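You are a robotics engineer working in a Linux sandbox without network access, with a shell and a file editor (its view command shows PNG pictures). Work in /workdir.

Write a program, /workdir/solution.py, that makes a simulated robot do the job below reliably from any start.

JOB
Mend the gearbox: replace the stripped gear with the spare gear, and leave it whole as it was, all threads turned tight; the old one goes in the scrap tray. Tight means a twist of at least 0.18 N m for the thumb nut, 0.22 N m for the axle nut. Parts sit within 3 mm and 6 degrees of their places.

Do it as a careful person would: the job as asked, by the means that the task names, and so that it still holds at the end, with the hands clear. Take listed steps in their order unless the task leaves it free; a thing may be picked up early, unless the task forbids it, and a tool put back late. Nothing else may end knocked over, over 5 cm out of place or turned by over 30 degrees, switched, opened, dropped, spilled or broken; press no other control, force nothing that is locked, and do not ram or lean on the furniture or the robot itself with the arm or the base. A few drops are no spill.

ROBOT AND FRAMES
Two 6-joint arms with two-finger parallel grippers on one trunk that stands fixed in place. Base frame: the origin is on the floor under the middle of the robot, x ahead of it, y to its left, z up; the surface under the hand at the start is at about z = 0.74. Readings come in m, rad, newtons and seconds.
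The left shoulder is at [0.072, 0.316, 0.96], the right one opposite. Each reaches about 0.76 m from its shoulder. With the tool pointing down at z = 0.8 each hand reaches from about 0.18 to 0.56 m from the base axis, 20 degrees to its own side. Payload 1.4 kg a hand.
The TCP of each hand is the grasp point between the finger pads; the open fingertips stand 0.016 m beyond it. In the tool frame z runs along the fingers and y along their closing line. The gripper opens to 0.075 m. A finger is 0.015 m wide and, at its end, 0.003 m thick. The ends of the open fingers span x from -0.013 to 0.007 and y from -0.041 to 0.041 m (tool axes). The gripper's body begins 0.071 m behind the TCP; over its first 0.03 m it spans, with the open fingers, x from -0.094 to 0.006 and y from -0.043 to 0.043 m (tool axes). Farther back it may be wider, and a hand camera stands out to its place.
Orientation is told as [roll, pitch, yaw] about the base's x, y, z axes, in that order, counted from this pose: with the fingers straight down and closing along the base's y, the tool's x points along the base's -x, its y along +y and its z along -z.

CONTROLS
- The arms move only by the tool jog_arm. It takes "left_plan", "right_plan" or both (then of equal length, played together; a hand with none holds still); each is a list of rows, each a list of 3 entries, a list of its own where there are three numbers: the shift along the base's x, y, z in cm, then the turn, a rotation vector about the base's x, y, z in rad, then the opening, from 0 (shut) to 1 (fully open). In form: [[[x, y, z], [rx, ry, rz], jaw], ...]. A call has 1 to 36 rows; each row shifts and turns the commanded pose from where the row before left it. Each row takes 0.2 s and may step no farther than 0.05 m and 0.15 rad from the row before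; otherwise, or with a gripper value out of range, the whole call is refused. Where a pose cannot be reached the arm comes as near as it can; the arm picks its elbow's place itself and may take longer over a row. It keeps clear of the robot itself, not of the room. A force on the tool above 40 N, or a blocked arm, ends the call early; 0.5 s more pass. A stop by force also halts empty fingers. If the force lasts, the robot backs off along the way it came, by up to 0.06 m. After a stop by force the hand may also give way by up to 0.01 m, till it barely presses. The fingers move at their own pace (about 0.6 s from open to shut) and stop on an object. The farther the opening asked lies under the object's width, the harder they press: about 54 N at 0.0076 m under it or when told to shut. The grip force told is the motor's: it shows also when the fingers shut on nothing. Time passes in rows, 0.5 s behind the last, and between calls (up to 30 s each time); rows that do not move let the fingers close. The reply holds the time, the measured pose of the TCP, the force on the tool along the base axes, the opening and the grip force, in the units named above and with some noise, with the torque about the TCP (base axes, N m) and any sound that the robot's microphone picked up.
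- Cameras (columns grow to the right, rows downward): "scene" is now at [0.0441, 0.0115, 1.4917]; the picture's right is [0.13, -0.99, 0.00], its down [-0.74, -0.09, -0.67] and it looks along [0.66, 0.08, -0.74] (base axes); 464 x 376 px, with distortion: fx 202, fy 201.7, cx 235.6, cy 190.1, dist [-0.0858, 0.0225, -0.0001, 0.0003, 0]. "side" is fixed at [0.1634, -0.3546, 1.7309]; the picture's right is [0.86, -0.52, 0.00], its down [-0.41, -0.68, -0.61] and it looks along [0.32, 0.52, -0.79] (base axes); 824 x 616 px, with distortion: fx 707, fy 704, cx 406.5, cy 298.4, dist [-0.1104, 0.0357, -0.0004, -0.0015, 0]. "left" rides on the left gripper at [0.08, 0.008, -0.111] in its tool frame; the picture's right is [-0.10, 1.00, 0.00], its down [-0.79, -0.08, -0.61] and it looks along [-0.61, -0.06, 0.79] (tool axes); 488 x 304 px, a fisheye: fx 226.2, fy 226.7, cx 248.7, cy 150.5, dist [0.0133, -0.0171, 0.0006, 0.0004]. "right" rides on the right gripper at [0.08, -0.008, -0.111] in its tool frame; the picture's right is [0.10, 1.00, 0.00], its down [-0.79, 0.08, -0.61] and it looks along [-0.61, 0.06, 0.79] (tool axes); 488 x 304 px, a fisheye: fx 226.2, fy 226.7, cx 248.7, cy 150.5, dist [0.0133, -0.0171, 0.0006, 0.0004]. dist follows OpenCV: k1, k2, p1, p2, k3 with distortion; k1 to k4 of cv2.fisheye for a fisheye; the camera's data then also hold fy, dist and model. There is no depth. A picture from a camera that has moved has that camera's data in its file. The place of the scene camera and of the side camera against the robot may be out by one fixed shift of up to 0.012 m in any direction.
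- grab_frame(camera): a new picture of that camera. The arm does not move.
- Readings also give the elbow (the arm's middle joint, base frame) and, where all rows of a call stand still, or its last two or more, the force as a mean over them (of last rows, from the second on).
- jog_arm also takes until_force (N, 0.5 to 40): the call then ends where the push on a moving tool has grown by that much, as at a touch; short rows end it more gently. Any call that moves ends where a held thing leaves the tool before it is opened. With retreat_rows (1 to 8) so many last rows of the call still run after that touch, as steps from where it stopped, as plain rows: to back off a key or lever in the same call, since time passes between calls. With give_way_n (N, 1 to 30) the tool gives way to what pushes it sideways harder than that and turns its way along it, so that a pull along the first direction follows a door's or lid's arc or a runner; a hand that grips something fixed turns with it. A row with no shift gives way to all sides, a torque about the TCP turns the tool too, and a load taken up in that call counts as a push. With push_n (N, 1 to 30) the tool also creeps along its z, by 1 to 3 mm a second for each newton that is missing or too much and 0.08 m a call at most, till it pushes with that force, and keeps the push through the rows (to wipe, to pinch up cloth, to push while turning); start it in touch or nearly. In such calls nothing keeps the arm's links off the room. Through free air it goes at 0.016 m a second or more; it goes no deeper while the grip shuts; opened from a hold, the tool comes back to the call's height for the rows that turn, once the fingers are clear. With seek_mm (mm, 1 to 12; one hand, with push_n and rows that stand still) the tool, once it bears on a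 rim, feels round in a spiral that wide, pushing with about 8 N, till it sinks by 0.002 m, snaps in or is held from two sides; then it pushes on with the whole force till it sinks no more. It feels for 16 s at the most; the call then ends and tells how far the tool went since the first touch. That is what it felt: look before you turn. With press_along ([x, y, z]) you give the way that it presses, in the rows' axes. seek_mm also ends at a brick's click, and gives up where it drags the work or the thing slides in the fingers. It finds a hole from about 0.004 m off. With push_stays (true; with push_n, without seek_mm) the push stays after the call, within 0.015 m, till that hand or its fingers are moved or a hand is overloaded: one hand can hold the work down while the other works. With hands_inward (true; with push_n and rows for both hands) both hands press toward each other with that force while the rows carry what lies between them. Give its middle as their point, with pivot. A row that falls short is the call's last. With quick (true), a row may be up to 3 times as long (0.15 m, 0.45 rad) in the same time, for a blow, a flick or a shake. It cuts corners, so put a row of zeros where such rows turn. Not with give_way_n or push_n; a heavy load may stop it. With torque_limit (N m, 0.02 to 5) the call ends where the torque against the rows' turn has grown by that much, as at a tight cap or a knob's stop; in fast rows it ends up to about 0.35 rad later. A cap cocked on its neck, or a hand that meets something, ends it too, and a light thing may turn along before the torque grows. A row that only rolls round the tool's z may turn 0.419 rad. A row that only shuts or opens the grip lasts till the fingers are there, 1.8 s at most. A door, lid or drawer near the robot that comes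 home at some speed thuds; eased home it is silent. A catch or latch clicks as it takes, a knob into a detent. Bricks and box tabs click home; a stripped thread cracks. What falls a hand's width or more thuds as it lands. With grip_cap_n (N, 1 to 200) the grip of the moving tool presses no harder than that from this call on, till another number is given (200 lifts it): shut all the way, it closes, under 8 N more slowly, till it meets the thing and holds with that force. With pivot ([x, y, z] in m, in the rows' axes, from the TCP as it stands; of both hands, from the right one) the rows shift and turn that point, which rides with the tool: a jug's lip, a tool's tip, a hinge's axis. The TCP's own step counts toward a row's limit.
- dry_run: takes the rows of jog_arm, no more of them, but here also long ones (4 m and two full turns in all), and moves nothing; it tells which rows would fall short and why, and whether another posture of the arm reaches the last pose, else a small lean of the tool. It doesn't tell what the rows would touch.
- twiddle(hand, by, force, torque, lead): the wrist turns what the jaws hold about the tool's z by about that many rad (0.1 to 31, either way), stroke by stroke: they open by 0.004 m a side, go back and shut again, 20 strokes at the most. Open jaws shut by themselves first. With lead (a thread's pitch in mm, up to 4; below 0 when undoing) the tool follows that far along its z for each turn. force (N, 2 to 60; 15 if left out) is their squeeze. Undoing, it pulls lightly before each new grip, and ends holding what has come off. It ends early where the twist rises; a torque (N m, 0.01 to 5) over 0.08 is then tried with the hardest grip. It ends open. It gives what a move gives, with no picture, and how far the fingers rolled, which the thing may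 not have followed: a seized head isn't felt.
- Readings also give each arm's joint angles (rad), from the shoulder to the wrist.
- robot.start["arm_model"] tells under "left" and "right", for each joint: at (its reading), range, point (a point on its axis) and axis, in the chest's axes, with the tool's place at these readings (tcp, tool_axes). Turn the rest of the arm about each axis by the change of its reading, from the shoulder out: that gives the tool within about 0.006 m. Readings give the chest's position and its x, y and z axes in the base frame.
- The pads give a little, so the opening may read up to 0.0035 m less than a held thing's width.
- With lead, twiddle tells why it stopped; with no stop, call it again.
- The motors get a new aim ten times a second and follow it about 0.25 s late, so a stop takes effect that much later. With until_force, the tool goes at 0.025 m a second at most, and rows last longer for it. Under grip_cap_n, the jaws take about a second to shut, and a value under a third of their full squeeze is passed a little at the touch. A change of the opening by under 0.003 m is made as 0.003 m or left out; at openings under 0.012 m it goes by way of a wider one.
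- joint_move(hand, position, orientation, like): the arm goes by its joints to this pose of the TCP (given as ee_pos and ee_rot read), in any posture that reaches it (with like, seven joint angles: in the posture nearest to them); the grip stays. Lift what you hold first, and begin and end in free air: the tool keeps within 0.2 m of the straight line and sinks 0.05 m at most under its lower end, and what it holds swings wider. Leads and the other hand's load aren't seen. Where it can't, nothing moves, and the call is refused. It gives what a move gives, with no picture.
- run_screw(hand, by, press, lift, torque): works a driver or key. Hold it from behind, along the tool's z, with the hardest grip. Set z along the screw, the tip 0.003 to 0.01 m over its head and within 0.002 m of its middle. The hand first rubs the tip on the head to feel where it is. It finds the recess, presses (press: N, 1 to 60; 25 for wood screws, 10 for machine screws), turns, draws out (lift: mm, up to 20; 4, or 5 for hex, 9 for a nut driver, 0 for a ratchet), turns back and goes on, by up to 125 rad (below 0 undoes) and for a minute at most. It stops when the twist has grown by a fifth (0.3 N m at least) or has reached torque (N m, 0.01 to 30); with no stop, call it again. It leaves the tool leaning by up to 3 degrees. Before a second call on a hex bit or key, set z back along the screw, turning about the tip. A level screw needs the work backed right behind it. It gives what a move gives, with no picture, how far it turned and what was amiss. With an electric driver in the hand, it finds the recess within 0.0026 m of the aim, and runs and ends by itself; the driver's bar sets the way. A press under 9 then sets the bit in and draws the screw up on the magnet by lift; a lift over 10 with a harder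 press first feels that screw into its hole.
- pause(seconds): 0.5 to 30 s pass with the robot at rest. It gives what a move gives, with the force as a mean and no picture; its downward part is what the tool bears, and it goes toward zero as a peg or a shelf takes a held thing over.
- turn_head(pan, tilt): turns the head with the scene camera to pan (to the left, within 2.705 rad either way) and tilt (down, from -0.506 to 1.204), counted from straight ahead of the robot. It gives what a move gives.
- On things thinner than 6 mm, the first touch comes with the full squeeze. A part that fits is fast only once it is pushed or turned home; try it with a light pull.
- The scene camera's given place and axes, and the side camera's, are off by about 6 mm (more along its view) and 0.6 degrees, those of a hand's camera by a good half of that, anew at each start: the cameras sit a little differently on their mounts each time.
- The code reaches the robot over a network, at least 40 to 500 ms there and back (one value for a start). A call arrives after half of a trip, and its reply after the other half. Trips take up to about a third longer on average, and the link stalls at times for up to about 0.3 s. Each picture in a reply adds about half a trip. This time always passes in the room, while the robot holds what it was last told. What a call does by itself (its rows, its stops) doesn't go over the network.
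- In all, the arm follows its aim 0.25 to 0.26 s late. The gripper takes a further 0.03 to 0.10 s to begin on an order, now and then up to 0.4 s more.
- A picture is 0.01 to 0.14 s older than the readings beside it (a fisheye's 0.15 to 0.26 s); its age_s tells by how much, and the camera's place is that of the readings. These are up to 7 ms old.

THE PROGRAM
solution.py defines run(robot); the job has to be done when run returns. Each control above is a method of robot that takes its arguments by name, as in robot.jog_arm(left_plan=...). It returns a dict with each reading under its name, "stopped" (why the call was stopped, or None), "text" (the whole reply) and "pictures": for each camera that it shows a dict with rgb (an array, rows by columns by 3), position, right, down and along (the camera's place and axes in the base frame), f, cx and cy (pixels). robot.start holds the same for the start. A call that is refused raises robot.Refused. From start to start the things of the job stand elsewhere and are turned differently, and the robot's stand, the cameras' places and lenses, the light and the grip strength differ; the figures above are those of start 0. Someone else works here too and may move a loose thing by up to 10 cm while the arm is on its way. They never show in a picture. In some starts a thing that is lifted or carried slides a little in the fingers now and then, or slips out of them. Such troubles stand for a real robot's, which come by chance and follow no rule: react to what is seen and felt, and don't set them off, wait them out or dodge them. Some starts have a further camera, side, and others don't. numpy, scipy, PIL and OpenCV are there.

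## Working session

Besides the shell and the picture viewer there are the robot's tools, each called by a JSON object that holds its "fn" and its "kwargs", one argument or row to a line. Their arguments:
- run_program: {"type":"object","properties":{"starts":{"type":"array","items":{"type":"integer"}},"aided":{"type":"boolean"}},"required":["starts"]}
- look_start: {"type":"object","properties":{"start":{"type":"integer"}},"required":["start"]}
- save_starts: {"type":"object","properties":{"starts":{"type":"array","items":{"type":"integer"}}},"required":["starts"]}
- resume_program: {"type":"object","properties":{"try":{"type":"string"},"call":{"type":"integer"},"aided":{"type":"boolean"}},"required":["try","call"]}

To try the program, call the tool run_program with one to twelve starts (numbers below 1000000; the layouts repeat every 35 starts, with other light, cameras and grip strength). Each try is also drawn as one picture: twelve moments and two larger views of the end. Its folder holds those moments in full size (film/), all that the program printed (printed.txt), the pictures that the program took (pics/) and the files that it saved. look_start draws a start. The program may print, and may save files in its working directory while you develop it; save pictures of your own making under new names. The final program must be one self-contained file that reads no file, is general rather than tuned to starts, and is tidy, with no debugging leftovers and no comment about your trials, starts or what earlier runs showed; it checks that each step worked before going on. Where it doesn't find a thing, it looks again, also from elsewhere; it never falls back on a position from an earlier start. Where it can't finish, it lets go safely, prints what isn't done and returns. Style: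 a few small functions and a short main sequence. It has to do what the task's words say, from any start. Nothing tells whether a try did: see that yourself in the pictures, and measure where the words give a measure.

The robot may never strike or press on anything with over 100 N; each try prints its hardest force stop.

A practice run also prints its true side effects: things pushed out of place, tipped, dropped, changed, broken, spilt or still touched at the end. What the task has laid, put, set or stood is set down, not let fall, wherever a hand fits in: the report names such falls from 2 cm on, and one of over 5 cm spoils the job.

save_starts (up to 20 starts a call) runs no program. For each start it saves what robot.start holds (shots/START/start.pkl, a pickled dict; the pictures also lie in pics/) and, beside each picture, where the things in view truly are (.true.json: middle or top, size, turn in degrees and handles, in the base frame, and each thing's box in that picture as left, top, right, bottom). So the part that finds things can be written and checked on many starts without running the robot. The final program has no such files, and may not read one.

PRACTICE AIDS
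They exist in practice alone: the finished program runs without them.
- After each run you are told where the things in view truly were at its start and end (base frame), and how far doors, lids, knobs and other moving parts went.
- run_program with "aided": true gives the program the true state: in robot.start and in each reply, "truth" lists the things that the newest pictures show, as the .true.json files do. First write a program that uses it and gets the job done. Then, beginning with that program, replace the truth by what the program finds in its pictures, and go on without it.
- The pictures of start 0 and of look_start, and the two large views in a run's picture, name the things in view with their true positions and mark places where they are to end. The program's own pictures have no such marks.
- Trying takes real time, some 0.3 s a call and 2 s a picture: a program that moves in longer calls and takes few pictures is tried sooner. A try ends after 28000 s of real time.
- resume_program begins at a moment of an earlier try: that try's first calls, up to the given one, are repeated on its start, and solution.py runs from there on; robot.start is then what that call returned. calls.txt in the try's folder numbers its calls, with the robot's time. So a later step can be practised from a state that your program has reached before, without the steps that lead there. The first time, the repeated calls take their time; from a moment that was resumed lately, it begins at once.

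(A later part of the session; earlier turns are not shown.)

```bash
cd /workdir; cat src/arm.py
```

```text
from parts import *


# ---------------------------------------------------------------- the arms

DOWN = np.diag([-1., 1., -1.])
JOINTS = [0, 1, 3, 4, 5, 6]
LAG = np.array([[9.5, 28, 11, 19, 16, 12], [9.5, 36, 17, 19, 16.5, 13]]) / 1e3  # by friction, going up and down
MOUNTS = {'left': pose([.0805, .0078, -.1105], rotation([-.4966, -.5473, 1.6017])),
          'right': pose([.0806, -.0080, -.1115], rotation([-.5335, -.4835, 1.4155]))}
FINGER = np.array([[7.5, 2.26, 13.3], [7.5, 6.93, -13.2], [7.5, 23.1, -52.2],  # the front face's outer edge
                   [-45.6, 0, -45], [-7.25, 0, 16], [7.5, 0, 13.3]]) / 1e3
OPEN = 0.075


class Failed(Exception):
    """A step that could not be done."""


def hand_pose(p, yaw, lean=0.0):
    """The tool at p, turned by yaw, its fingers leaning away from the camera by lean."""
    return pose(p, rotation([0, 0, yaw]) @ rotation([0, -lean, 0]) @ DOWN)


def lean_of(T):
    return np.arctan2(-T[2, 0], -T[2, 2])


def on_finger(points, sign, opening):
    return (points + [0, opening / 2, 0]) * [1, sign, 1]


def hand_points(opening):
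    """Points on the underside of the fingers, the gripper's body and its camera, in the tool's frame."""
    levels = np.array([[-9, 3, 16], [-26, 7, -13], [-50, 23, -52], [-62, 23, -71]]) / 1e3
    levels = np.vstack([np.linspace(a, b, 5) for a, b in zip(levels, levels[1:])])
    finger = np.array([[x, y, z] for back, outer, z in levels for x in np.linspace(back, .0075, 7) for y in (0, outer)])
    grid = lambda x, y, z: np.stack(np.meshgrid(x, y, z), -1).reshape(-1, 3) / 1e3
    return np.vstack([on_finger(finger, 1, opening), on_finger(finger, -1, opening),
                      grid(np.linspace(-94, 7, 11), np.linspace(-46, 46, 10), [-71]),
                      grid(np.linspace(15, 98, 9), [-22, -11, 0, 11, 22], [-100])])


class Chain:
    """Kinematics of one arm."""

    def __init__(self, start, side):
        m, chest = start['arm_model'][side], np.array(start['chest position'])
        self.zero, self.limits = np.array(m['at'])[JOINTS], np.array(m['range'])[JOINTS]
        self.points, self.axes = np.array(m['point'])[JOINTS] + chest, unit(np.array(m['axis'])[JOINTS])
        self.tool = pose(m['tcp'] + chest, Rot.from_matrix(np.array(m['tool_axes']).T).as_matrix())

    def forward(self, q, point=np.zeros(3)):
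        """The tool's pose, and the Jacobian of a point in the tool."""
        T, points, axes = np.eye(4), [], []
        for on_axis, axis, angle in zip(self.points, self.axes, q - self.zero):
            points.append(apply(T, on_axis))
            axes.append(T[:3, :3] @ axis)
            R = rotation(axis * angle)
            T = T @ pose(on_axis - R @ on_axis, R)
        T, axes = T @ self.tool, np.array(axes)
        return T, np.vstack([np.cross(axes, apply(T, point) - points).T, axes.T])

    def inverse(self, T, q, point=np.zeros(3), margin=0.03):
        """Joint angles near q that put a point in the tool where T has it, with the tool turned as nearly so as can be."""
        weight = np.array([1, 1, 1, .03, .03, .03])
        low, high = self.limits[:, 0] + margin, self.limits[:, 1] - margin
        low[2] = 0.3 + margin
        q = np.clip(q, low, high)
        for _ in range(40):
            here, J = self.forward(q, point)
            error, J = difference(T @ pose(point), here @ pose(point)) * weight, J * weight[:, None]
            step = np.linalg.solve(J.T @ J + 1e-6 * np.eye(6), J.T @ error)
            J[:, ((q <= low) & (step < 0)) | ((q >= high) & (step > 0))] = 0
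            step = np.linalg.solve(J.T @ J + 1e-6 * np.eye(6), J.T @ error)
            if np.abs(step).max() < 1e-5:
                break
            q = np.clip(q + step * min(1, 0.3 / np.abs(step).max()), low, high)
        return q

    def bearing(self, p):
        x, y = p[:2] - self.points[0, :2]
        return np.arctan2(y, x)


class Arm:
    """One arm. Its poses are true ones: the readings, corrected by what its camera last showed."""

    def __init__(self, robot, side):
        self.robot, self.side, self.chain = robot, side, Chain(robot.start, side)
        self.mount, self.error = MOUNTS[side], np.zeros(6)
        self.opening, self.rows, self.point = OPEN, [], np.zeros(3)
        self.read(robot.start)
        self.aim = self.reading

    def read(self, reply):
        get = lambda name: np.array(reply[f'{self.side}_{name}'])
        self.stopped = reply['stopped'] or ('out of reach' if 'out of reach' in reply['text'] else None)
        self.width, self.force, self.torque = float(get('width')), get('wrist_force'), get('torque')
        read = pose(get('ee_pos'), Rot.from_euler('xyz', get('ee_rot')).as_matrix() @ DOWN)
        q = get('joint angles')[JOINTS]
        T, J = self.chain.forward(q)
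        JW = J.T * [100, 100, 100, 1, 1, 1]
        self.q = q + np.linalg.solve(JW @ J + np.eye(6), JW @ difference(read, T))
        self.reading = pose(read[:3, 3], self.chain.forward(self.q)[0][:3, :3])

    def heading(self, T):
        return np.kron(np.eye(2), rotation([0, 0, self.chain.bearing(T[:3, 3])]))

    @property
    def tool(self):
        return moved(self.reading, self.heading(self.reading) @ self.error)

    def correct(self, tool):
        self.error = self.heading(tool).T @ difference(tool, self.reading)

    def as_read(self, T):
        return moved(T, -self.heading(T) @ self.error)

    def shortfall(self, T, margin=0.1):
        """By what angle the tool would miss T, with a margin kept in every joint."""
        T, bearing = self.as_read(T), self.chain.bearing(T[:3, 3])
        guess = np.array([-bearing, 0.7, 1.4, 1.0, 1.57, wrapped(yaw_of(T) - bearing)])
        return norm(difference(T, self.chain.forward(self.chain.inverse(T, guess, margin=margin))[0]))

    def picture(self):
        return View(self.robot.grab_frame(camera=self.side)['pictures'][self.side])

    def view(self):
        """A picture from the hand, with the gripper itself marked as not free."""
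        view, tool = self.picture(), self.tool
        view.T = tool @ self.mount
        root = np.array([[7.5, 24, -52], [7.5, 25, -66], [-70, 24, -70], [-70, 0, -70], [7.5, 0, -66]]) / 1e3
        tip = FINGER[[0, 1, 4, 5]] + [0, 0, 0.001]
        patches = [on_finger(patch, sign, self.width) for sign in (-1, 1)
                   for patch in (np.vstack([tip, [-.026, 0, -.013]]), np.vstack([FINGER[1:5], root]))]
        patches.append(np.array([[x, y * (0.045 + 0.3 * self.width), z] for y in np.linspace(-1, 1, 7)
                                 for x, z in ((0.008, -0.058), (0.008, -0.13))]))
        for patch in patches:
            hull = cv2.convexHull(np.round(view.project(apply(tool, patch))).astype(np.int32))
            cv2.fillPoly(view.free, [hull], 0)
            cv2.polylines(view.free, [hull], True, 0, 3)
        return view

    def calibrate(self):
        """Find how the camera sits on the hand, from the outlines of the open fingers; how well they showed."""
        view, so_far = self.picture(), np.zeros(6)
        spans = [(0, 1, .1, .9, 14), (1, 2, .1, .9, 20), (3, 4, .25, .85, 20), (5, 0, .2, .8, 4)]
        points = np.vstack([FINGER[a] + np.linspace(t0, t1, n)[:, None] * (FINGER[b] - FINGER[a])
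                            for a, b, t0, t1, n in spans])
        along = np.vstack([np.tile(unit(FINGER[b] - FINGER[a]) / 500, (n, 1)) for a, b, _, _, n in spans])
        X = np.vstack([on_finger(points, sign, OPEN) for sign in (1, -1)])
        along = np.vstack([along * [sign, 1, sign] for sign in (1, -1)])
        view.T, sides = MOUNTS[self.side], np.tile([[LIGHT], [BLACK]], len(X))
        for reach in (10, 4, 2):
            normal = normals(view, X, along)[0]
            step, sure = settle(-jacobian(view, X, normal, view.T[:3, 3]), find_edges(view, X, normal, sides, reach),
                                2.0, np.repeat([0.0025, 0.005], 3), so_far, reach)
            so_far += step
            view.T = moved(view.T, step)
        self.mount = view.T
        return min(half.mean() for half in np.split(sure, 2))

    def resync(self):
        """Put the command where the arm is."""
        self.aim = self.reading
        angles = Rot.from_matrix(self.aim[:3, :3] @ DOWN).as_euler('xyz')
        self.read(self.robot.joint_move(hand=self.side, position=self.aim[:3, 3].tolist(), orientation=angles.tolist()))

    def queue(self, aims):
        """Add rows that run through these commanded poses."""
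        for T in aims:
            d = difference(T, self.aim)
            n = int(max(norm(d[:3]) / 0.045, norm(d[3:]) / 0.145)) + 1
            shift, turn = np.round([d[:3] * 100 / n, d[3:] / n], 7).tolist()
            self.rows += [[shift, turn, float(self.opening / OPEN)]] * n
            self.aim = T

    def play(self, aims=(), **options):
        """Run the queued rows, then these commanded poses; True unless the call was stopped."""
        self.queue(aims)
        rows, self.rows = self.rows, []
        for i in range(0, len(rows), 36):
            self.read(self.robot.jog_arm(**{self.side + '_plan': rows[i:i + 36]}, **options))
            if self.stopped:
                return False
        return True

    def leading(self, path):
        """Commands for a path of joint angles, each joint led by as much as its friction makes it lag."""
        path = np.array([self.q] + list(path))
        ahead = path[np.minimum(np.arange(1, len(path)) + 1, len(path) - 1)] - path[:-1]
        way, aims = np.zeros(6), []
        for q, step in zip(path[1:], ahead):
            way = np.where(np.abs(step) > 1e-5, np.sign(step), way) * (np.ptp(path, axis=0) > 0.002)
            lead = q + way * np.where(way > 0, *LAG)
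            aims.append(self.chain.forward(np.clip(lead, *(self.chain.limits.T + [[0.003], [-0.003]])))[0])
        return aims

    def follow(self, path, rest=2, **options):
        aims = self.leading(path)
        return self.play(aims + aims[-1:] * rest, **options)

    def joints(self, poses):
        path = [self.q]
        for T in poses:
            path.append(self.chain.inverse(self.as_read(T), path[-1], self.point))
        return path[1:]

    def eased(self, poses, speed):
        """A pose for each row on the way through these, gently starting and ending."""
        poses = [self.tool] + list(poses)
        steps = [difference(b, a) for a, b in zip(poses, poses[1:])]
        time = np.cumsum([0] + [max(norm(d[:3]) / speed, norm(d[3:]) / 0.13) + 1e-6 for d in steps])
        s = np.linspace(0, 1, int(1.5 * time[-1]) + 3)[1:]
        index = np.interp(s * s * (3 - 2 * s) * time[-1], time, range(len(time))) * (1 - 1e-9)
        return [moved(poses[int(k)], steps[int(k)] * (k % 1)) for k in index]

    def go(self, *poses, speed=0.03, **options):
        return self.follow(self.joints(self.eased(poses, speed)), **options)

    def nudge(self, shift):
        """A small level shift of the working point by the wrist alone, whose joints move finest."""
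        step = np.zeros(6)
        step[3:5] = np.linalg.solve(self.chain.forward(self.q, self.point)[1][:2, 3:5], shift[:2])
        self.follow([self.q + step * s for s in (0.5, 1)])

    def grip(self, opening, **options):
        self.opening = opening
        self.play([self.aim] * 2, **options)
```

```bash
cd /workdir; cat src/bench.py
```

```text
from arm import *


# ---------------------------------------------------------------- the bench: what stands where, and getting about

ON_SEAT = np.array([0, 0, 0, 0, 0, 0.1])
ON_TABLE = np.array([0.005, 0.005, 0, 0, 0, 0.1])
PARKED = np.array([0.0007, 0.0007, 0, 0, 0, 0.05])
ON_PIN = np.array([0.0007, 0.0007, 0.003, 0.02, 0.02, 0.03])
IN_HAND = np.array([0.002, 0.002, 0.002, 0.03, 0.03, 0.05])
TRACKED, LOST = np.repeat([0.003, 0.015], 3), np.repeat([0.01, 0.06], 3)
NEAR, WIDE = (8, 3, 2), (22, 10, 4, 2)
PAD = np.array([0, 0, 0.008])
CELL, MAP_CORNER, MAP_SIZE = 0.002, np.array([0.0, -0.7]), (500, 750)
SEEN = 0.4


class Slipped(Failed):
    """The part is not in the fingers."""


def grasp_pose(part, p, yaw, lean=0.0):
    return hand_pose(p + [0, 0, part.grip_z - PAD[2]], yaw, lean) @ pose(-PAD)


def underside(part):
    return np.vstack([apply(solid.T, spaced(solid.outline * scale, solid.z[0], 0.008))
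                      for solid in part.solids[:2] for scale in (1, 0.7, 0.4, 0.1)])


def height_map(parts, margin):
    """How high things reach within margin of each cell of the table."""
    heights = np.full(MAP_SIZE, TABLE_Z, np.float32)
    for solid, T in sorted(placed(parts), key=lambda item: item[0].z[1] + item[1][2, 3]):
        top = apply(T, np.insert(solid.outline, 2, solid.z[1], 1))
        cv2.fillPoly(heights, [np.round((top[:, 1::-1] - MAP_CORNER[::-1]) / CELL).astype(np.int32)], top[:, 2].max())
    return cv2.dilate(heights, cv2.getStructuringElement(cv2.MORPH_ELLIPSE, (2 * int(margin / CELL) + 1,) * 2))


def heights_under(heights, X):
    i, j = np.clip(np.round((X[:, :2] - MAP_CORNER) / CELL).astype(int), 0, np.array(MAP_SIZE) - 1).T
    return heights[i, j]


def clears(heights, X, gap):
    """Whether the points stay gap above all that stands on the table."""
    under = heights_under(heights, X)
    return np.all((under < TABLE_Z + 0.001) | (X[:, 2] > under + gap))


class Bench:
    """What is known of the things on the table, and the arms' ways of looking and moving among them."""

    def __init__(self, robot):
        self.robot, self.parts = robot, make_parts()
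        self.left, self.right = Arm(robot, 'left'), Arm(robot, 'right')
        self.frame, self.mounted, self.parked = self.parts['frame'], [], []
        self.held = self.in_hand = None

    def standing(self, *without):
        return [part for part in self.parts.values() if part.T is not None and part not in (self.held, *without)]

    def seat(self, part):
        return self.frame.T @ part.seat

    def hand_yaw(self, part):
        """The left hand's yaw for gripping the part on its seat."""
        bearing = self.left.chain.bearing(self.seat(part)[:3, 3])
        return bearing + np.clip(wrapped(yaw_of(self.frame.T) + part.hand_yaw - bearing), -1.85, 1.75)

    def fit(self, view, arm, part=None, slack=TRACKED, reach=NEAR):
        """Correct the arm's pose, the held part's and that of one more part from a picture of that arm's."""
        fitted = self.mounted + [p for p in self.parked if p is not part] if arm is self.left else []
        for p in fitted:
            p.slack = ON_SEAT * (0 < p.period < np.pi) if p in self.mounted else PARKED
        if part not in (None, self.held, *fitted):
            part.slack = ON_TABLE
            fitted.append(part)
        if self.held:
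            self.held.T, self.held.slack = arm.tool @ self.in_hand, IN_HAND
            fitted.append(self.held)
        view.T = arm.tool @ arm.mount
        align(view, fitted, self.standing(*fitted), arm.tool[:3, 3], slack, reach, self.held)
        arm.correct(view.T @ inv(arm.mount))
        if self.held:
            self.in_hand = inv(arm.tool) @ self.held.T

    def gearbox_found(self):
        shown = sum(part.shown for part in self.mounted)
        return sum(part.found * part.shown for part in self.mounted) / shown if shown > 60 else None

    def look(self, arm, part=None):
        """Take a picture and fit what is known to it, more widely if the gearbox is not where it was thought."""
        view, error, known = arm.view(), arm.error, {p: p.T for p in self.standing()}
        for slack, reach in ((TRACKED, NEAR), (LOST, WIDE)) if arm is self.left else ((LOST, NEAR),):
            self.fit(view, arm, part, slack, reach)
            if arm is self.right or (self.gearbox_found() or 1) > SEEN:
                break
            arm.error = error
            for p, T in known.items():
                p.T = T
        return view

    def check_grip(self, arm):
        if self.held and arm.width < self.held.width - 0.008:
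            part, self.held, arm.point = self.held, None, np.zeros(3)
            part.T = None
            raise Slipped(f'the {part.name} left the fingers')

    def move(self, arm, *poses, **options):
        """Go through poses in free air; fail if something is in the way or the held part is gone."""
        stopped = None if arm.go(*poses, **options) else arm.stopped
        if stopped:
            arm.resync()
        self.check_grip(arm)
        if stopped:
            raise Failed(f'the {arm.side} arm was stopped: {stopped}')

    def travel(self, arm, goal):
        """Go to a pose over all that is in the way, and no higher than that needs."""
        heights, points = height_map(self.standing(), 0.012), hand_points(max(arm.width, arm.opening))
        if self.held:
            points = np.vstack([points, apply(self.in_hand, underside(self.held))])
        a, b = (np.r_[T[:3, 3], yaw_of(T), lean_of(T)] for T in (arm.tool, goal))
        for end in (a, b):
            end[3] = arm.chain.bearing(end) + wrapped(end[3] - arm.chain.bearing(end))
        way = np.linspace(a, b, 2 + int(max(norm(b[:2] - a[:2]) / 0.01, norm(b[3:] - a[3:]) / 0.08)))
        X = [apply(hand_pose(w[:3], *w[3:]), points) for w in way]
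        need = np.maximum(way[:, 2] + 0.015 + [(heights_under(heights, x) - x[:, 2]).max() for x in X], min(a[2], b[2]))
        need[0], need[-1] = max(need[0], a[2]), max(need[-1], b[2])
        need = ndimage.maximum_filter1d(need, 3)
        way[:, 2] = np.minimum(np.maximum.accumulate(need), np.maximum.accumulate(need[::-1])[::-1])
        self.move(arm, *[hand_pose(w[:3], *w[3:]) for w in way], goal)
        arm.resync()
        self.check_grip(arm)

    def rest(self, arm):
        self.travel(arm, hand_pose([0.3, arm.chain.points[0, 1], 0.95], 0))

    def trim(self, arm, goal, tolerance, in_height=0.002):
        """Nudge the working point level with the table till it is over where goal has it."""
        for _ in range(2):
            off = apply(goal, arm.point) - apply(arm.tool, arm.point)
            if abs(off[2]) > in_height or norm(off[:2]) > 0.004:
                self.move(arm, goal, speed=0.006)
            elif norm(off[:2]) > tolerance:
                arm.nudge(off)

    def hold(self, arm, part):
        """Note that the shut fingers have the part, which they have centred."""
        if abs(arm.width - part.width) > 0.005:
            arm.grip(part.opening)
            raise Slipped(f'the fingers missed the {part.name}')
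        self.mounted = [p for p in self.mounted if p is not part]
        self.held, self.in_hand = part, inv(arm.tool) @ part.T
        self.in_hand[1, 3] -= apply(self.in_hand, np.array([0, 0, part.grip_z - PAD[2]]))[1]
        arm.point = self.in_hand[:3, 3].copy()

    def let_go(self, arm, part):
        """Open the fingers with no strain left in the arm, and draw them up."""
        arm.resync()
        arm.grip(part.opening)
        self.held, arm.point = None, np.zeros(3)
        self.move(arm, raised(arm.tool, 0.028), speed=0.01)
```

```bash
cd /workdir; cat src/job.py; cat tmp/harness_full.py
```

```text
from bench import *


# ---------------------------------------------------------------- finding the things

TRAY_FLOOR = 0.004
TIGHT = 0.44  # N m as read, with the wrist's friction


def gearbox_poses(bench, view):
    """Where the gearbox may stand: under something like its axle nut, turned so that its bridge lies on red."""
    nut, bridge = bench.parts['axle nut'], bench.parts['bridge']
    level = np.array([0, 0, nut.seat[2, 3]])
    end = apply(bridge.seat, np.array([[x, y, 0.01] for x in (-0.015, 0.015) for y in np.linspace(-0.09, -0.03, 7)]))
    for _, T in likely_poses(view, nut, np.array([0.5, view.T[1, 3], TABLE_Z]) + level, 0.25, backdrop=ANY):
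        poses = [upright(T[:3, 3] - level, yaw) for yaw in np.radians(np.arange(0, 360, 3))]
        red = [view.likeness[view.pixels(view.project(apply(G, end)))][:, RED].mean() for G in poses]
        yield poses[np.argmax(ndimage.gaussian_filter1d(red, 2, mode='wrap'))]


def find_gearbox(bench):
    arm, whole = bench.left, [part for part in bench.parts.values() if part.name not in ('spare gear', 'tray')]
    for y in (0.26, 0.1, 0.34):
        bench.travel(arm, hand_pose([0.41, y, 0.99], 0, 0.35))
        view = arm.view()
        for T in list(gearbox_poses(bench, view)):
            bench.mounted, arm.error = whole, np.zeros(6)
            for part in whole:
                part.T = T @ part.seat
            bench.fit(view, arm, None, LOST, WIDE)
            if (bench.gearbox_found() or 0) > SEEN:
                return
        bench.mounted, arm.error = [], np.zeros(6)
        for part in whole:
            part.T = None
    raise Failed('the gearbox was not found')


def square_up(bench):
    """Look at the gearbox from several places, and set its pose so that the hand's way between them agrees."""
    arm, seen, read = bench.left, [], []
    for offset in ([-0.04, -0.05, 0.2], [-0.04, 0.05, 0.2], [-0.04, -0.05, 0.2], [-0.04, -0.16, 0.2]):
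        bench.travel(arm, hand_pose(bench.frame.T[:3, 3] + offset, 0, 0.15))
        view = arm.view()
        bench.fit(view, arm, None, LOST, WIDE)
        for part in bench.mounted[-3:]:
            find_turn(view, part, bench.standing(part))
        bench.fit(view, arm)
        if (bench.gearbox_found() or 0) > SEEN:
            seen.append(apply(inv(bench.frame.T), arm.tool[:3, 3])[:2] @ [1, 1j])
            read.append(arm.reading[:2, 3] @ [1, 1j])
        if len(seen) > 1:
            yaw = np.angle(np.vdot(np.array(seen) - np.mean(seen), np.array(read) - np.mean(read)))
            origin = np.mean(read) - np.mean(seen) * np.exp(1j * yaw)
            change = upright([origin.real, origin.imag, TABLE_Z], yaw) @ inv(bench.frame.T)
            arm.correct(change @ arm.tool)
            for part in bench.mounted:
                part.T = change @ part.T
    if len(seen) < 3:
        raise Failed('the gearbox could not be measured')


def wake(bench, arm):
    """Raise the open hand and learn how its camera sits."""
    arm.resync()
    bench.move(arm, raised(arm.tool, 0.97 - arm.tool[2, 3]))
    sign = np.sign(arm.chain.points[0, 1])
    for y, yaw in ((0.2, -0.9), (0.12, -1.4), (0.3, -0.3)):
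        bench.move(arm, hand_pose([0.28, y * sign, 0.97], yaw * sign))
        if arm.calibrate() > SEEN:
            return
    raise Failed(f'the {arm.side} camera does not show the fingers')


def views_of_table(bench):
    """Pictures of the table from the head and, from more and more places, from the left hand."""
    scene = lambda: View(bench.robot.grab_frame(camera='scene')['pictures']['scene'])
    yield scene()
    if not bench.held:
        for x, y, yaw in ((-0.02, 0, 0), (-0.12, -0.15, -0.5), (-0.15, 0.05, 0.8), (-0.2, -0.1, 0), (0, -0.2, 0.8)):
            bench.travel(bench.left, hand_pose(bench.frame.T[:3, 3] + [x, y, 0.22], yaw, 0.15))
            yield bench.look(bench.left)
            yield scene()
    for pan in (0.4, -0.4, 0.0):
        bench.robot.turn_head(pan=pan, tilt=1.0)
        yield scene()


def whereabouts(bench, part):
    """Poses that a loose part may have: the last one known, then what ever more pictures suggest."""
    if part.T is not None:
        yield part.T
    part.T = None
    for view in views_of_table(bench):
        for score, T in likely_poses(view, part, np.array([0.5, 0.1, TABLE_Z]), 0.45):
            if score > 0.35 and all(norm(T[:2, 3] - p.T[:2, 3]) > 0.02 for p in bench.standing(part)):
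                yield T
                part.T = None
    raise Failed(f'the {part.name} was not found')


def sight(bench, arm, part):
    """Whether a picture from where the hand is shows the loose part, where it was thought to be or near there."""
    view, guess = bench.look(arm), part.T
    error = arm.error
    nearby = [T for _, T in likely_poses(view, part, guess[:3, 3], 0.12)
              if all(norm(T[:2, 3] - p.T[:2, 3]) > 0.02 for p in bench.standing(part))]
    for part.T in [guess] + nearby:
        arm.error = error
        bench.fit(view, arm, part, TRACKED if arm is bench.left else LOST)
        find_turn(view, part, bench.standing(part))
        arm.error = error
        bench.fit(view, arm, part, TRACKED if arm is bench.left else LOST)
        if part.found > SEEN and part.shown > 15:
            return True
    arm.error, part.T = error, guess
    return False


# ---------------------------------------------------------------- taking from the table and setting down

def has_room(bench, arm, part, tool, heights):
    """Whether the open hand fits at this pose, short of the table's unknown far side and left end."""
    X = apply(tool, hand_points(part.opening))
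    bounds = np.maximum(bench.frame.T[:2, 3] + [0.1, 0.24], tool[:2, 3] + 0.05)
    return (clears(heights, X, 0.008) and np.all(X[:, :2] < bounds) and X[-45:, 2].min() > TABLE_Z + 0.012
            and arm.shortfall(tool) < 0.01 and arm.shortfall(raised(tool, 0.04), 0.05) < 0.03)


def grasp_yaw(bench, arm, lean, part, T, heights, either_way=False):
    """The handiest yaw for gripping a part that stands at T in the way it has to be held on its seat, if there is one."""
    bearing, period = arm.chain.bearing(T[:3, 3]), min(part.period or 0.25, np.pi * (2 - either_way))
    first = wrapped(yaw_of(T) + bench.hand_yaw(part) - yaw_of(bench.seat(part)) - bearing, period)
    for off in sorted(first + period * np.arange(-8, 9), key=abs):
        if abs(off) < 2 and has_room(bench, arm, part, grasp_pose(part, T[:3, 3], bearing + off, lean), heights):
            return bearing + off


def holds(bench):
    """Arms and leans of the fingers, the handiest first."""
    arms = bench.left, bench.right
    return [(arm, np.radians(lean)) for leans in ((0, 30, 42), (52,)) for arm in arms for lean in leans]


def choose_grasp(bench, part, arm, lean):
    """Arm, yaw and lean for taking a part from the table, and whether that is the hold wished for."""
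    heights = height_map(bench.standing(part), 0.006)
    for a, slant, makeshift in [(arm, lean, False)] + [(*hold, True) for hold in holds(bench)]:
        yaw = grasp_yaw(bench, a, slant, part, part.T, heights, makeshift)
        if yaw is not None:
            return a, yaw, slant, not makeshift


def make_way(bench, arm):
    """Have the other arm out of this one's way."""
    other = bench.right if arm is bench.left else bench.left
    if norm(other.tool[:2, 3] - [0.3, other.chain.points[0, 1]]) > 0.03:
        bench.rest(other)


def locate(bench, part, arm, lean=0.0):
    """Find a loose part and stand a hand over it; return how that hand is to take it."""
    for part.T in whereabouts(bench, part):
        for _ in range(3):
            grasp, guess = choose_grasp(bench, part, arm, lean), part.T
            if grasp is None:
                break
            hand, yaw, slant, _ = grasp
            make_way(bench, hand)
            hand.opening = part.opening
            bench.travel(hand, raised(grasp_pose(part, guess[:3, 3], yaw, slant), 0.035))
            if not sight(bench, hand, part):
                break
            grasp = choose_grasp(bench, part, arm, lean)
            if grasp and grasp[0] is hand and grasp[2] == slant and abs(grasp[1] - yaw) < 0.15 \
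                    and norm(part.T[:2, 3] - guess[:2, 3]) < 0.01:
                return grasp


def come_to(bench, arm, goal):
    bench.move(arm, goal, speed=0.006)
    bench.trim(arm, goal, 0.0015)


def take(bench, arm, part):
    arm.grip(0, grip_cap_n=200)
    bench.hold(arm, part)


def fetch(bench, part, arm, lean=0.0):
    """Take a part from the table with this arm and lean, by way of another spot if it can't be had so where it is."""
    for _ in range(3):
        hand, yaw, slant, as_wished = locate(bench, part, arm, lean)
        come_to(bench, hand, grasp_pose(part, part.T[:3, 3], yaw, slant))
        take(bench, hand, part)
        bench.move(hand, raised(hand.tool, 0.025), speed=0.01)
        if as_wished:
            return
        park(bench, hand, arm, lean)
    raise Failed(f'the {part.name} could not be gripped as needed')


def free_spot(bench, arm, next_arm, next_lean):
    """A pose on the table in which the held part can be left, and taken again with that arm and lean.

    It is near by, and only for a hand-over in the strip that both arms reach."""
    part, handing_over = bench.held, bench.right in (arm, next_arm)
    here, end = apply(arm.tool, arm.point), 0.09 if handing_over else 0.6
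    spots = [np.array([x, y, TABLE_Z]) for x in np.arange(0.28, 0.5, 0.02) for y in np.arange(-0.16, end, 0.02)]
    spots.sort(key=lambda p: norm(p - here) + 2 * max(0, (0.04 if handing_over else 0.16) - p[1]))
    foot, turn = underside(part), yaw_of(inv(bench.in_hand))
    for margins in ((0.028, 0.014), (0.014, 0.008)):
        wide, close = (height_map(bench.standing(), margin) for margin in margins)
        for p, off in product(spots, (0, 0.5, -0.5, 1, -1, 1.5, -1.5)):
            T = upright(p, arm.chain.bearing(p) + off - turn)
            X = apply(T, foot)
            if (X[:, 0].min() > 0.245 and X[:, 1].max() < bench.frame.T[1, 3] + 0.24 and clears(wide, X, 1)
                    and has_room(bench, arm, part, T @ inv(bench.in_hand), close)
                    and grasp_yaw(bench, next_arm, next_lean, part, T, close) is not None):
                return T
    raise Failed(f'there is no free spot for the {part.name}')


def set_down(bench, arm, T):
    """From just above, lower the held part to the pose T and leave it there."""
    part = bench.held
    for depth in (0.004, 0.009, 0.014):
        goal = raised(T, -depth) @ inv(bench.in_hand)
        bench.move(arm, goal, speed=0.006)
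        if arm.tool[2, 3] > goal[2, 3] + 0.002:
            break
    stands = arm.tool @ bench.in_hand
    if stands[2, 3] > T[2, 3] + 0.008:
        bench.move(arm, raised(arm.tool, 0.03), speed=0.01)
        raise Failed(f'something is in the way of the {part.name}')
    part.T = upright([*stands[:2, 3], T[2, 3]], yaw_of(stands))
    bench.let_go(arm, part)


def check_hold(bench, arm):
    """See how the held part sits in the fingers, in which it may have turned or slid."""
    part, view, best = bench.held, bench.look(arm), (-1, None)
    for slide in (0, 0.005, 0.01):
        part.T = arm.tool @ pose([0, 0, slide]) @ bench.in_hand
        examine(bench, view, part, IN_HAND)
        best = max(best, (part.found, part.T), key=lambda entry: entry[0])
        if part.found > SEEN:
            break
    bench.in_hand = inv(arm.tool) @ best[1]
    arm.point = bench.in_hand[:3, 3].copy()


def park(bench, arm, next_arm, next_lean=0.0):
    T = free_spot(bench, arm, next_arm, next_lean)
    bench.travel(arm, raised(T, 0.022) @ inv(bench.in_hand))
    check_hold(bench, arm)
    set_down(bench, arm, T)


# ---------------------------------------------------------------- off and on the gearbox

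def lift_off(bench):
    """Draw the held part up till it is clear of what it sat on."""
    arm, part = bench.left, bench.held
    top = bench.frame.T[2, 3] + part.clear + 0.006
    bench.move(arm, raised(arm.tool, top - apply(arm.tool, arm.point)[2]), speed=0.008)
    if apply(arm.tool, arm.point)[2] < top - 0.005:
        bench.move(arm, raised(arm.tool, 0.008), speed=0.008)
    if apply(arm.tool, arm.point)[2] < top - 0.005:
        raise Failed(f'the {part.name} does not come off')


def approach(bench, part, yaw):
    """Bring the open left hand round a part that is on its pin."""
    arm = bench.left
    make_way(bench, arm)
    arm.opening, goal = part.opening, grasp_pose(part, part.T[:3, 3], yaw)
    bench.travel(arm, raised(goal, 0.025))
    bench.look(arm)
    come_to(bench, arm, goal)


def examine(bench, view, part, slack):
    """Fit one part to a picture whose camera is placed already; whether it shows there."""
    others, part.slack = bench.standing(part), slack
    align(view, [part], others, view.T[:3, 3], np.zeros(6))
    if not part.is_long:
        find_turn(view, part, others)
        align(view, [part], others, view.T[:3, 3], np.zeros(6))
    return part.found > SEEN and part.shown > 15


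def height_on_pin(bench, part):
    """How far above its seat a part is on its pin, as the left hand sees it from where it is; None if it is not there."""
    bench.mounted = [p for p in bench.mounted if p is not part]
    seat, part.T, best = bench.seat(part), None, (0, None)
    view = bench.look(bench.left)
    for height in np.arange(0, part.clear - part.seat[2, 3], 0.005):
        part.T = raised(seat, height)
        if examine(bench, view, part, ON_PIN) and part.found > best[0]:
            best = part.found, part.T
        if best[0] > 0.6:
            break
    part.T = best[1]
    return None if part.T is None else part.T[2, 3] - seat[2, 3]


TRIES = [(0, 0, 0), (0, 0, 0), (0, 0, 1), (0, 0, -1), (1, 0, 0), (-1, 0, 0), (0, 1, 0), (0, -1, 0),
         (1, 1, 2), (-1, -1, -2), (1, -1, 1), (-1, 1, -1), (2, 0, 0), (-2, 0, 0), (0, 2, 0), (0, -2, 0)]


def seat_for_held(bench, hand_yaw):
    """The held part's pose on its seat: in mesh with its neighbour, and turned so that the hand comes nearest to this yaw."""
    part, seat = bench.held, bench.seat(bench.held)
    if part.mesh:
        driver = bench.parts[part.mesh[0]]
        seat = seat @ upright(yaw=part.mesh[1] * wrapped(yaw_of(driver.T) - yaw_of(bench.seat(driver)), driver.period))
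    turn = wrapped(hand_yaw - yaw_of(seat @ inv(bench.in_hand)))
    return seat @ upright(yaw=turn - (wrapped(turn, part.period) if part.period and not part.pitch else 0))


def lower_onto(bench, hand_yaw):
    """Lower the held part down its pin, to its seat or a nut to its thread; where it catches, lift, look and aim anew."""
    arm, part, seat = bench.left, bench.held, seat_for_held(bench, hand_yaw)
    height = lambda: (arm.tool @ bench.in_hand)[2, 3] - seat[2, 3]
    level = bench.frame.T[2, 3] + part.clear - seat[2, 3] + 0.004
    bench.travel(arm, raised(seat, level + 0.012) @ inv(bench.in_hand))
    check_hold(bench, arm)
    seat = seat_for_held(bench, hand_yaw)
    for x, y, turn in TRIES:
        offset = upright([0.0009 * x, 0.0009 * y, 0], 0.0009 * turn / part.radius)
        aim = lambda h: raised(seat @ offset, h) @ inv(bench.in_hand)
        bench.move(arm, aim(level), speed=0.005)
        bench.look(arm)
        arm.point = bench.in_hand[:3, 3].copy()
        bench.trim(arm, aim(height()), 0.0006)
        while True:
            target = max(height() - 0.014, part.run - 0.004)
            bench.move(arm, aim(target), speed=0.004)
            if height() < part.run + 0.002:
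                part.T = raised(seat, part.run)
                return
            if height() > target + 0.004:
                break
        level = height() + 0.003
        bench.move(arm, aim(level + 0.003), speed=0.005)
    raise Failed(f'the {part.name} does not go on')


# ---------------------------------------------------------------- nuts

def stroke_span(bench, part):
    """The ends of the widest span of yaws through which the hand can turn a nut, as nearly upright as the arm allows."""
    top = bench.seat(part)[:3, 3] + [0, 0, part.run]
    yaws = yaw_of(bench.frame.T) + np.radians(np.arange(part.sweep[0], part.sweep[1] + 1, 5))
    miss = np.array([bench.left.shortfall(grasp_pose(part, top, yaw)) for yaw in yaws])
    for tolerance, least in ((0.005, 13), (0.02, 11), (0.04, 7), (0.08, 5)):
        spans, count = ndimage.label(miss < tolerance)
        span = max((yaws[spans == k + 1] for k in range(count)), key=len, default=[])
        if len(span) >= least:
            return span[0], span[-1]
    raise Failed(f'the {part.name} is out of reach')


def arc(T, centre, angle):
    """The poses, row by row, in which a hand at T turns about an upright axis."""
    return [twist(np.r_[0, 0, 0, 0, 0, a], centre) @ T for a in np.linspace(0, angle, int(abs(angle) / 0.115) + 2)[1:]]


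def stroke(arm, part, angle, press, pull, **options):
    """Shut on a nut and turn it, with the command lower by press on the way and higher by pull at the end."""
    poses = arc(raised(arm.tool, -press), part.T[:3, 3], angle)
    poses += [raised(poses[-1], pull * k) for k in (0.5, 1) if pull]
    arm.opening = 0
    arm.queue([arm.aim] * 2)
    return arm.follow(arm.joints(poses), grip_cap_n=200, **options)


def swing_back(bench, part, yaw, bias):
    """Open and go round the nut to this yaw, aiming off by bias; return how to aim off next time."""
    arm, centre = bench.left, part.T[:3, 3]
    goal, bearing = grasp_pose(part, centre, yaw), arm.chain.bearing(centre)
    angle = wrapped(yaw - bearing) - wrapped(yaw_of(arm.tool) - bearing)
    arm.resync()
    arm.opening = part.opening
    arm.queue([arm.aim] * 2)
    poses = arc(grasp_pose(part, centre, yaw - angle), centre, angle)
    if not arm.follow(arm.joints([pose(bias * (i + 1) / len(poses)) @ T for i, T in enumerate(poses)])):
        raise Failed(f'the hand was stopped at the {part.name}: {arm.stopped}')
    bench.look(arm)
    miss = (goal - arm.tool)[:3, 3]
    bench.trim(arm, goal, 0.002, 0.003)
    return np.clip(bias + 0.7 * miss, -0.008, 0.008)


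def unscrew(bench, part):
    """Undo a nut stroke by stroke, with a light pull after the last ones, and end holding it."""
    arm, bias, (first, last) = bench.left, np.zeros(3), stroke_span(bench, part)
    approach(bench, part, first)
    bench.mounted = [p for p in bench.mounted if p is not part]
    top, step = bench.seat(part)[2, 3] + part.run, part.pitch * (last - first) / (2 * np.pi)
    for _ in range(int(1.6 * part.run / step)):
        start, rise = arm.tool, min(step, top - part.T[2, 3])
        pull = 0.018 * (part.T[2, 3] + rise > top - 0.001)
        if stroke(arm, part, last - first, 0, pull) and arm.tool[2, 3] > start[2, 3] + 0.009:
            part.T = arm.tool @ inv(start) @ part.T
            return bench.hold(arm, part)
        part.T = raised(part.T, rise)
        bias = swing_back(bench, part, first, bias)
    raise Failed(f'the {part.name} does not come off its thread')


def tighten(arm, part, room):
    """Grip a nut and turn it on in small steps, through room at most; whether its twist grew to TIGHT."""
    arm.grip(0, grip_cap_n=200)
    start, torques = arm.reading, [0.0]
    for angle in np.arange(0.07, min(room, 0.9), 0.05):
        arm.play([twist(np.r_[0, 0, 0, 0, 0, -angle], part.T[:3, 3]) @ start] * 2)
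        torques.append(arm.torque[2])
        if min(torques[-2:]) > TIGHT:
            return True
        if arm.stopped or angle > 0.2 and max(torques) < 0.2:
            break
    return False


def screw_on(bench, part):
    """Set the held nut on its thread, run it down and turn it tight."""
    arm, bias, (last, first) = bench.left, np.zeros(3), stroke_span(bench, part)
    lower_onto(bench, first)
    bench.held, arm.point = None, np.zeros(3)
    bottom, step = bench.seat(part)[2, 3], part.pitch * (first - last) / (2 * np.pi)
    for _ in range(int(1.6 * part.run / step)):
        start = arm.tool
        ran_free = stroke(arm, part, last - first, 0.002, 0, torque_limit=0.25)
        turned = -wrapped(yaw_of(arm.tool) - yaw_of(start) - (last - first) / 2) - (last - first) / 2
        part.T = raised(part.T, -min(part.pitch * turned / (2 * np.pi), part.T[2, 3] - bottom))
        bias = swing_back(bench, part, first, bias)
        if not ran_free and part.T[2, 3] < bottom + part.run / 2:
            if tighten(arm, part, first - last):
                return bench.let_go(arm, part)
            swing_back(bench, part, first, np.zeros(3))
    raise Failed(f'the {part.name} does not get tight')


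# ---------------------------------------------------------------- the job

def survey(bench):
    """Wake both arms, and find the gearbox, the spare gear and the tray."""
    for arm in (bench.right, bench.left):
        wake(bench, arm)
    bench.rest(bench.right)
    find_gearbox(bench)
    square_up(bench)
    bench.travel(bench.left, hand_pose([0.26, bench.frame.T[1, 3] + 0.1, 0.97], 0))
    for name in ('tray', 'spare gear'):
        bench.parts[name].T = next(whereabouts(bench, bench.parts[name]))


def overlook(bench):
    """Put the open left hand where its camera shows the whole gearbox."""
    make_way(bench, bench.left)
    bench.left.opening = OPEN
    bench.travel(bench.left, hand_pose(bench.frame.T[:3, 3] + [-0.04, -0.04, 0.2], 0, 0.15))


def take_off(bench, part):
    """Take a part off the gearbox and end holding it; False if it lies elsewhere already."""
    if part not in bench.mounted:
        overlook(bench)
        if height_on_pin(bench, part) is None:
            return False
    if part.pitch:
        unscrew(bench, part)
    else:
        approach(bench, part, bench.hand_yaw(part))
        take(bench, bench.left, part)
    lift_off(bench)
    return True


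def put_aside(bench, part):
    if not take_off(bench, part):
        fetch(bench, part, bench.left)
    park(bench, bench.left, bench.left)


def way_into_tray(bench, part, T):
    """Arm, yaw and lean with which a part can be stood at T."""
    heights = height_map(bench.standing(part, bench.parts['tray']), 0.006)
    for arm, lean in holds(bench):
        yaw = grasp_yaw(bench, arm, lean, part, T, heights)
        if yaw is not None:
            return arm, yaw, lean
    raise Failed('the scrap tray is out of reach')


def scrap(bench, part):
    """Take the stripped gear off and stand it in the tray, with a new grip if the left hand can't reach there as it is."""
    tray = bench.parts['tray']
    holder = bench.left if take_off(bench, part) else None
    for tray.T in whereabouts(bench, tray):
        for _ in range(3):
            guess = raised(tray.T, TRAY_FLOOR)
            arm, yaw, lean = way_into_tray(bench, part, guess)
            if holder is not arm or abs(lean_of(inv(bench.in_hand)) - lean) > 0.2:
                if holder:
                    park(bench, holder, arm, lean)
                fetch(bench, part, arm, lean)
                holder = arm
            turn = yaw - yaw_of(inv(bench.in_hand))
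            bench.travel(arm, raised(upright(guess[:3, 3], turn), 0.045) @ inv(bench.in_hand))
            check_hold(bench, arm)
            if not sight(bench, arm, tray):
                break
            if norm(tray.T[:2, 3] - guess[:2, 3]) < 0.012:
                return set_down(bench, arm, raised(upright(tray.T[:3, 3], turn), TRAY_FLOOR))


def put_on(bench, part):
    """Fetch a part, put it on its seat, a nut turned tight, and see that it sits there."""
    arm = bench.left
    if part.mesh:
        overlook(bench)
        driver = bench.parts[part.mesh[0]]
        find_turn(bench.look(arm), driver, bench.standing(driver))
    if part.T is not None and norm(part.T[:2, 3] - bench.seat(part)[:2, 3]) > 0.03 or not take_off(bench, part):
        fetch(bench, part, arm)
    if part.pitch:
        screw_on(bench, part)
    else:
        lower_onto(bench, bench.hand_yaw(part))
        bench.let_go(arm, part)
    height = height_on_pin(bench, part)
    if height is None or height > 0.0025:
        raise Failed(f'the {part.name} is not on its seat')
    part.T = upright(bench.seat(part)[:3, 3], yaw_of(bench.seat(part) if part.is_long else part.T))
    bench.mounted.append(part)


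def free_hands(bench):
    """Set down what is held, open both hands and raise them from the work."""
    for arm in (bench.left, bench.right):
        arm.resync()
        if bench.held and abs(arm.width - bench.held.width) < 0.005:
            if arm is bench.left and norm((apply(arm.tool, arm.point) - bench.seat(bench.held)[:3, 3])[:2]) < 0.01:
                lift_off(bench)
            park(bench, arm, arm)
        arm.grip(min(OPEN, max(arm.width + 0.015, 0.04)))
        if arm.tool[2, 3] < 0.92:
            bench.move(arm, raised(arm.tool, 0.03), speed=0.01)


def insist(bench, step, *parts):
    """Do a step, beginning it anew a few times if something goes wrong."""
    for tries_left in (3, 2, 1, 0):
        try:
            return step(bench, *parts)
        except Failed as trouble:
            if not tries_left:
                raise
            print(f'Trying again: {trouble}.')
            free_hands(bench)


def mend(bench):
    parts = bench.parts
    over_the_gear = [parts[name] for name in ('output gear', 'bridge', 'far thumb nut', 'near thumb nut',
                                              'wheel', 'spacer', 'axle nut')]
    insist(bench, survey)
    for part in reversed(over_the_gear):
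        insist(bench, put_aside, part)
    insist(bench, scrap, parts['stripped gear'])
    for part in [parts['spare gear']] + over_the_gear:
        insist(bench, put_on, part)
    bench.rest(bench.left)
import sys;sys.path.insert(0,'/workdir')
from dev import *
import job
from job import *
def run(robot):
    b=Bench(Logged(robot));trace(b);steps(b,job)
    try:
        job.mend(b)
        print('ALL DONE')
    finally:
        dump(b)
```

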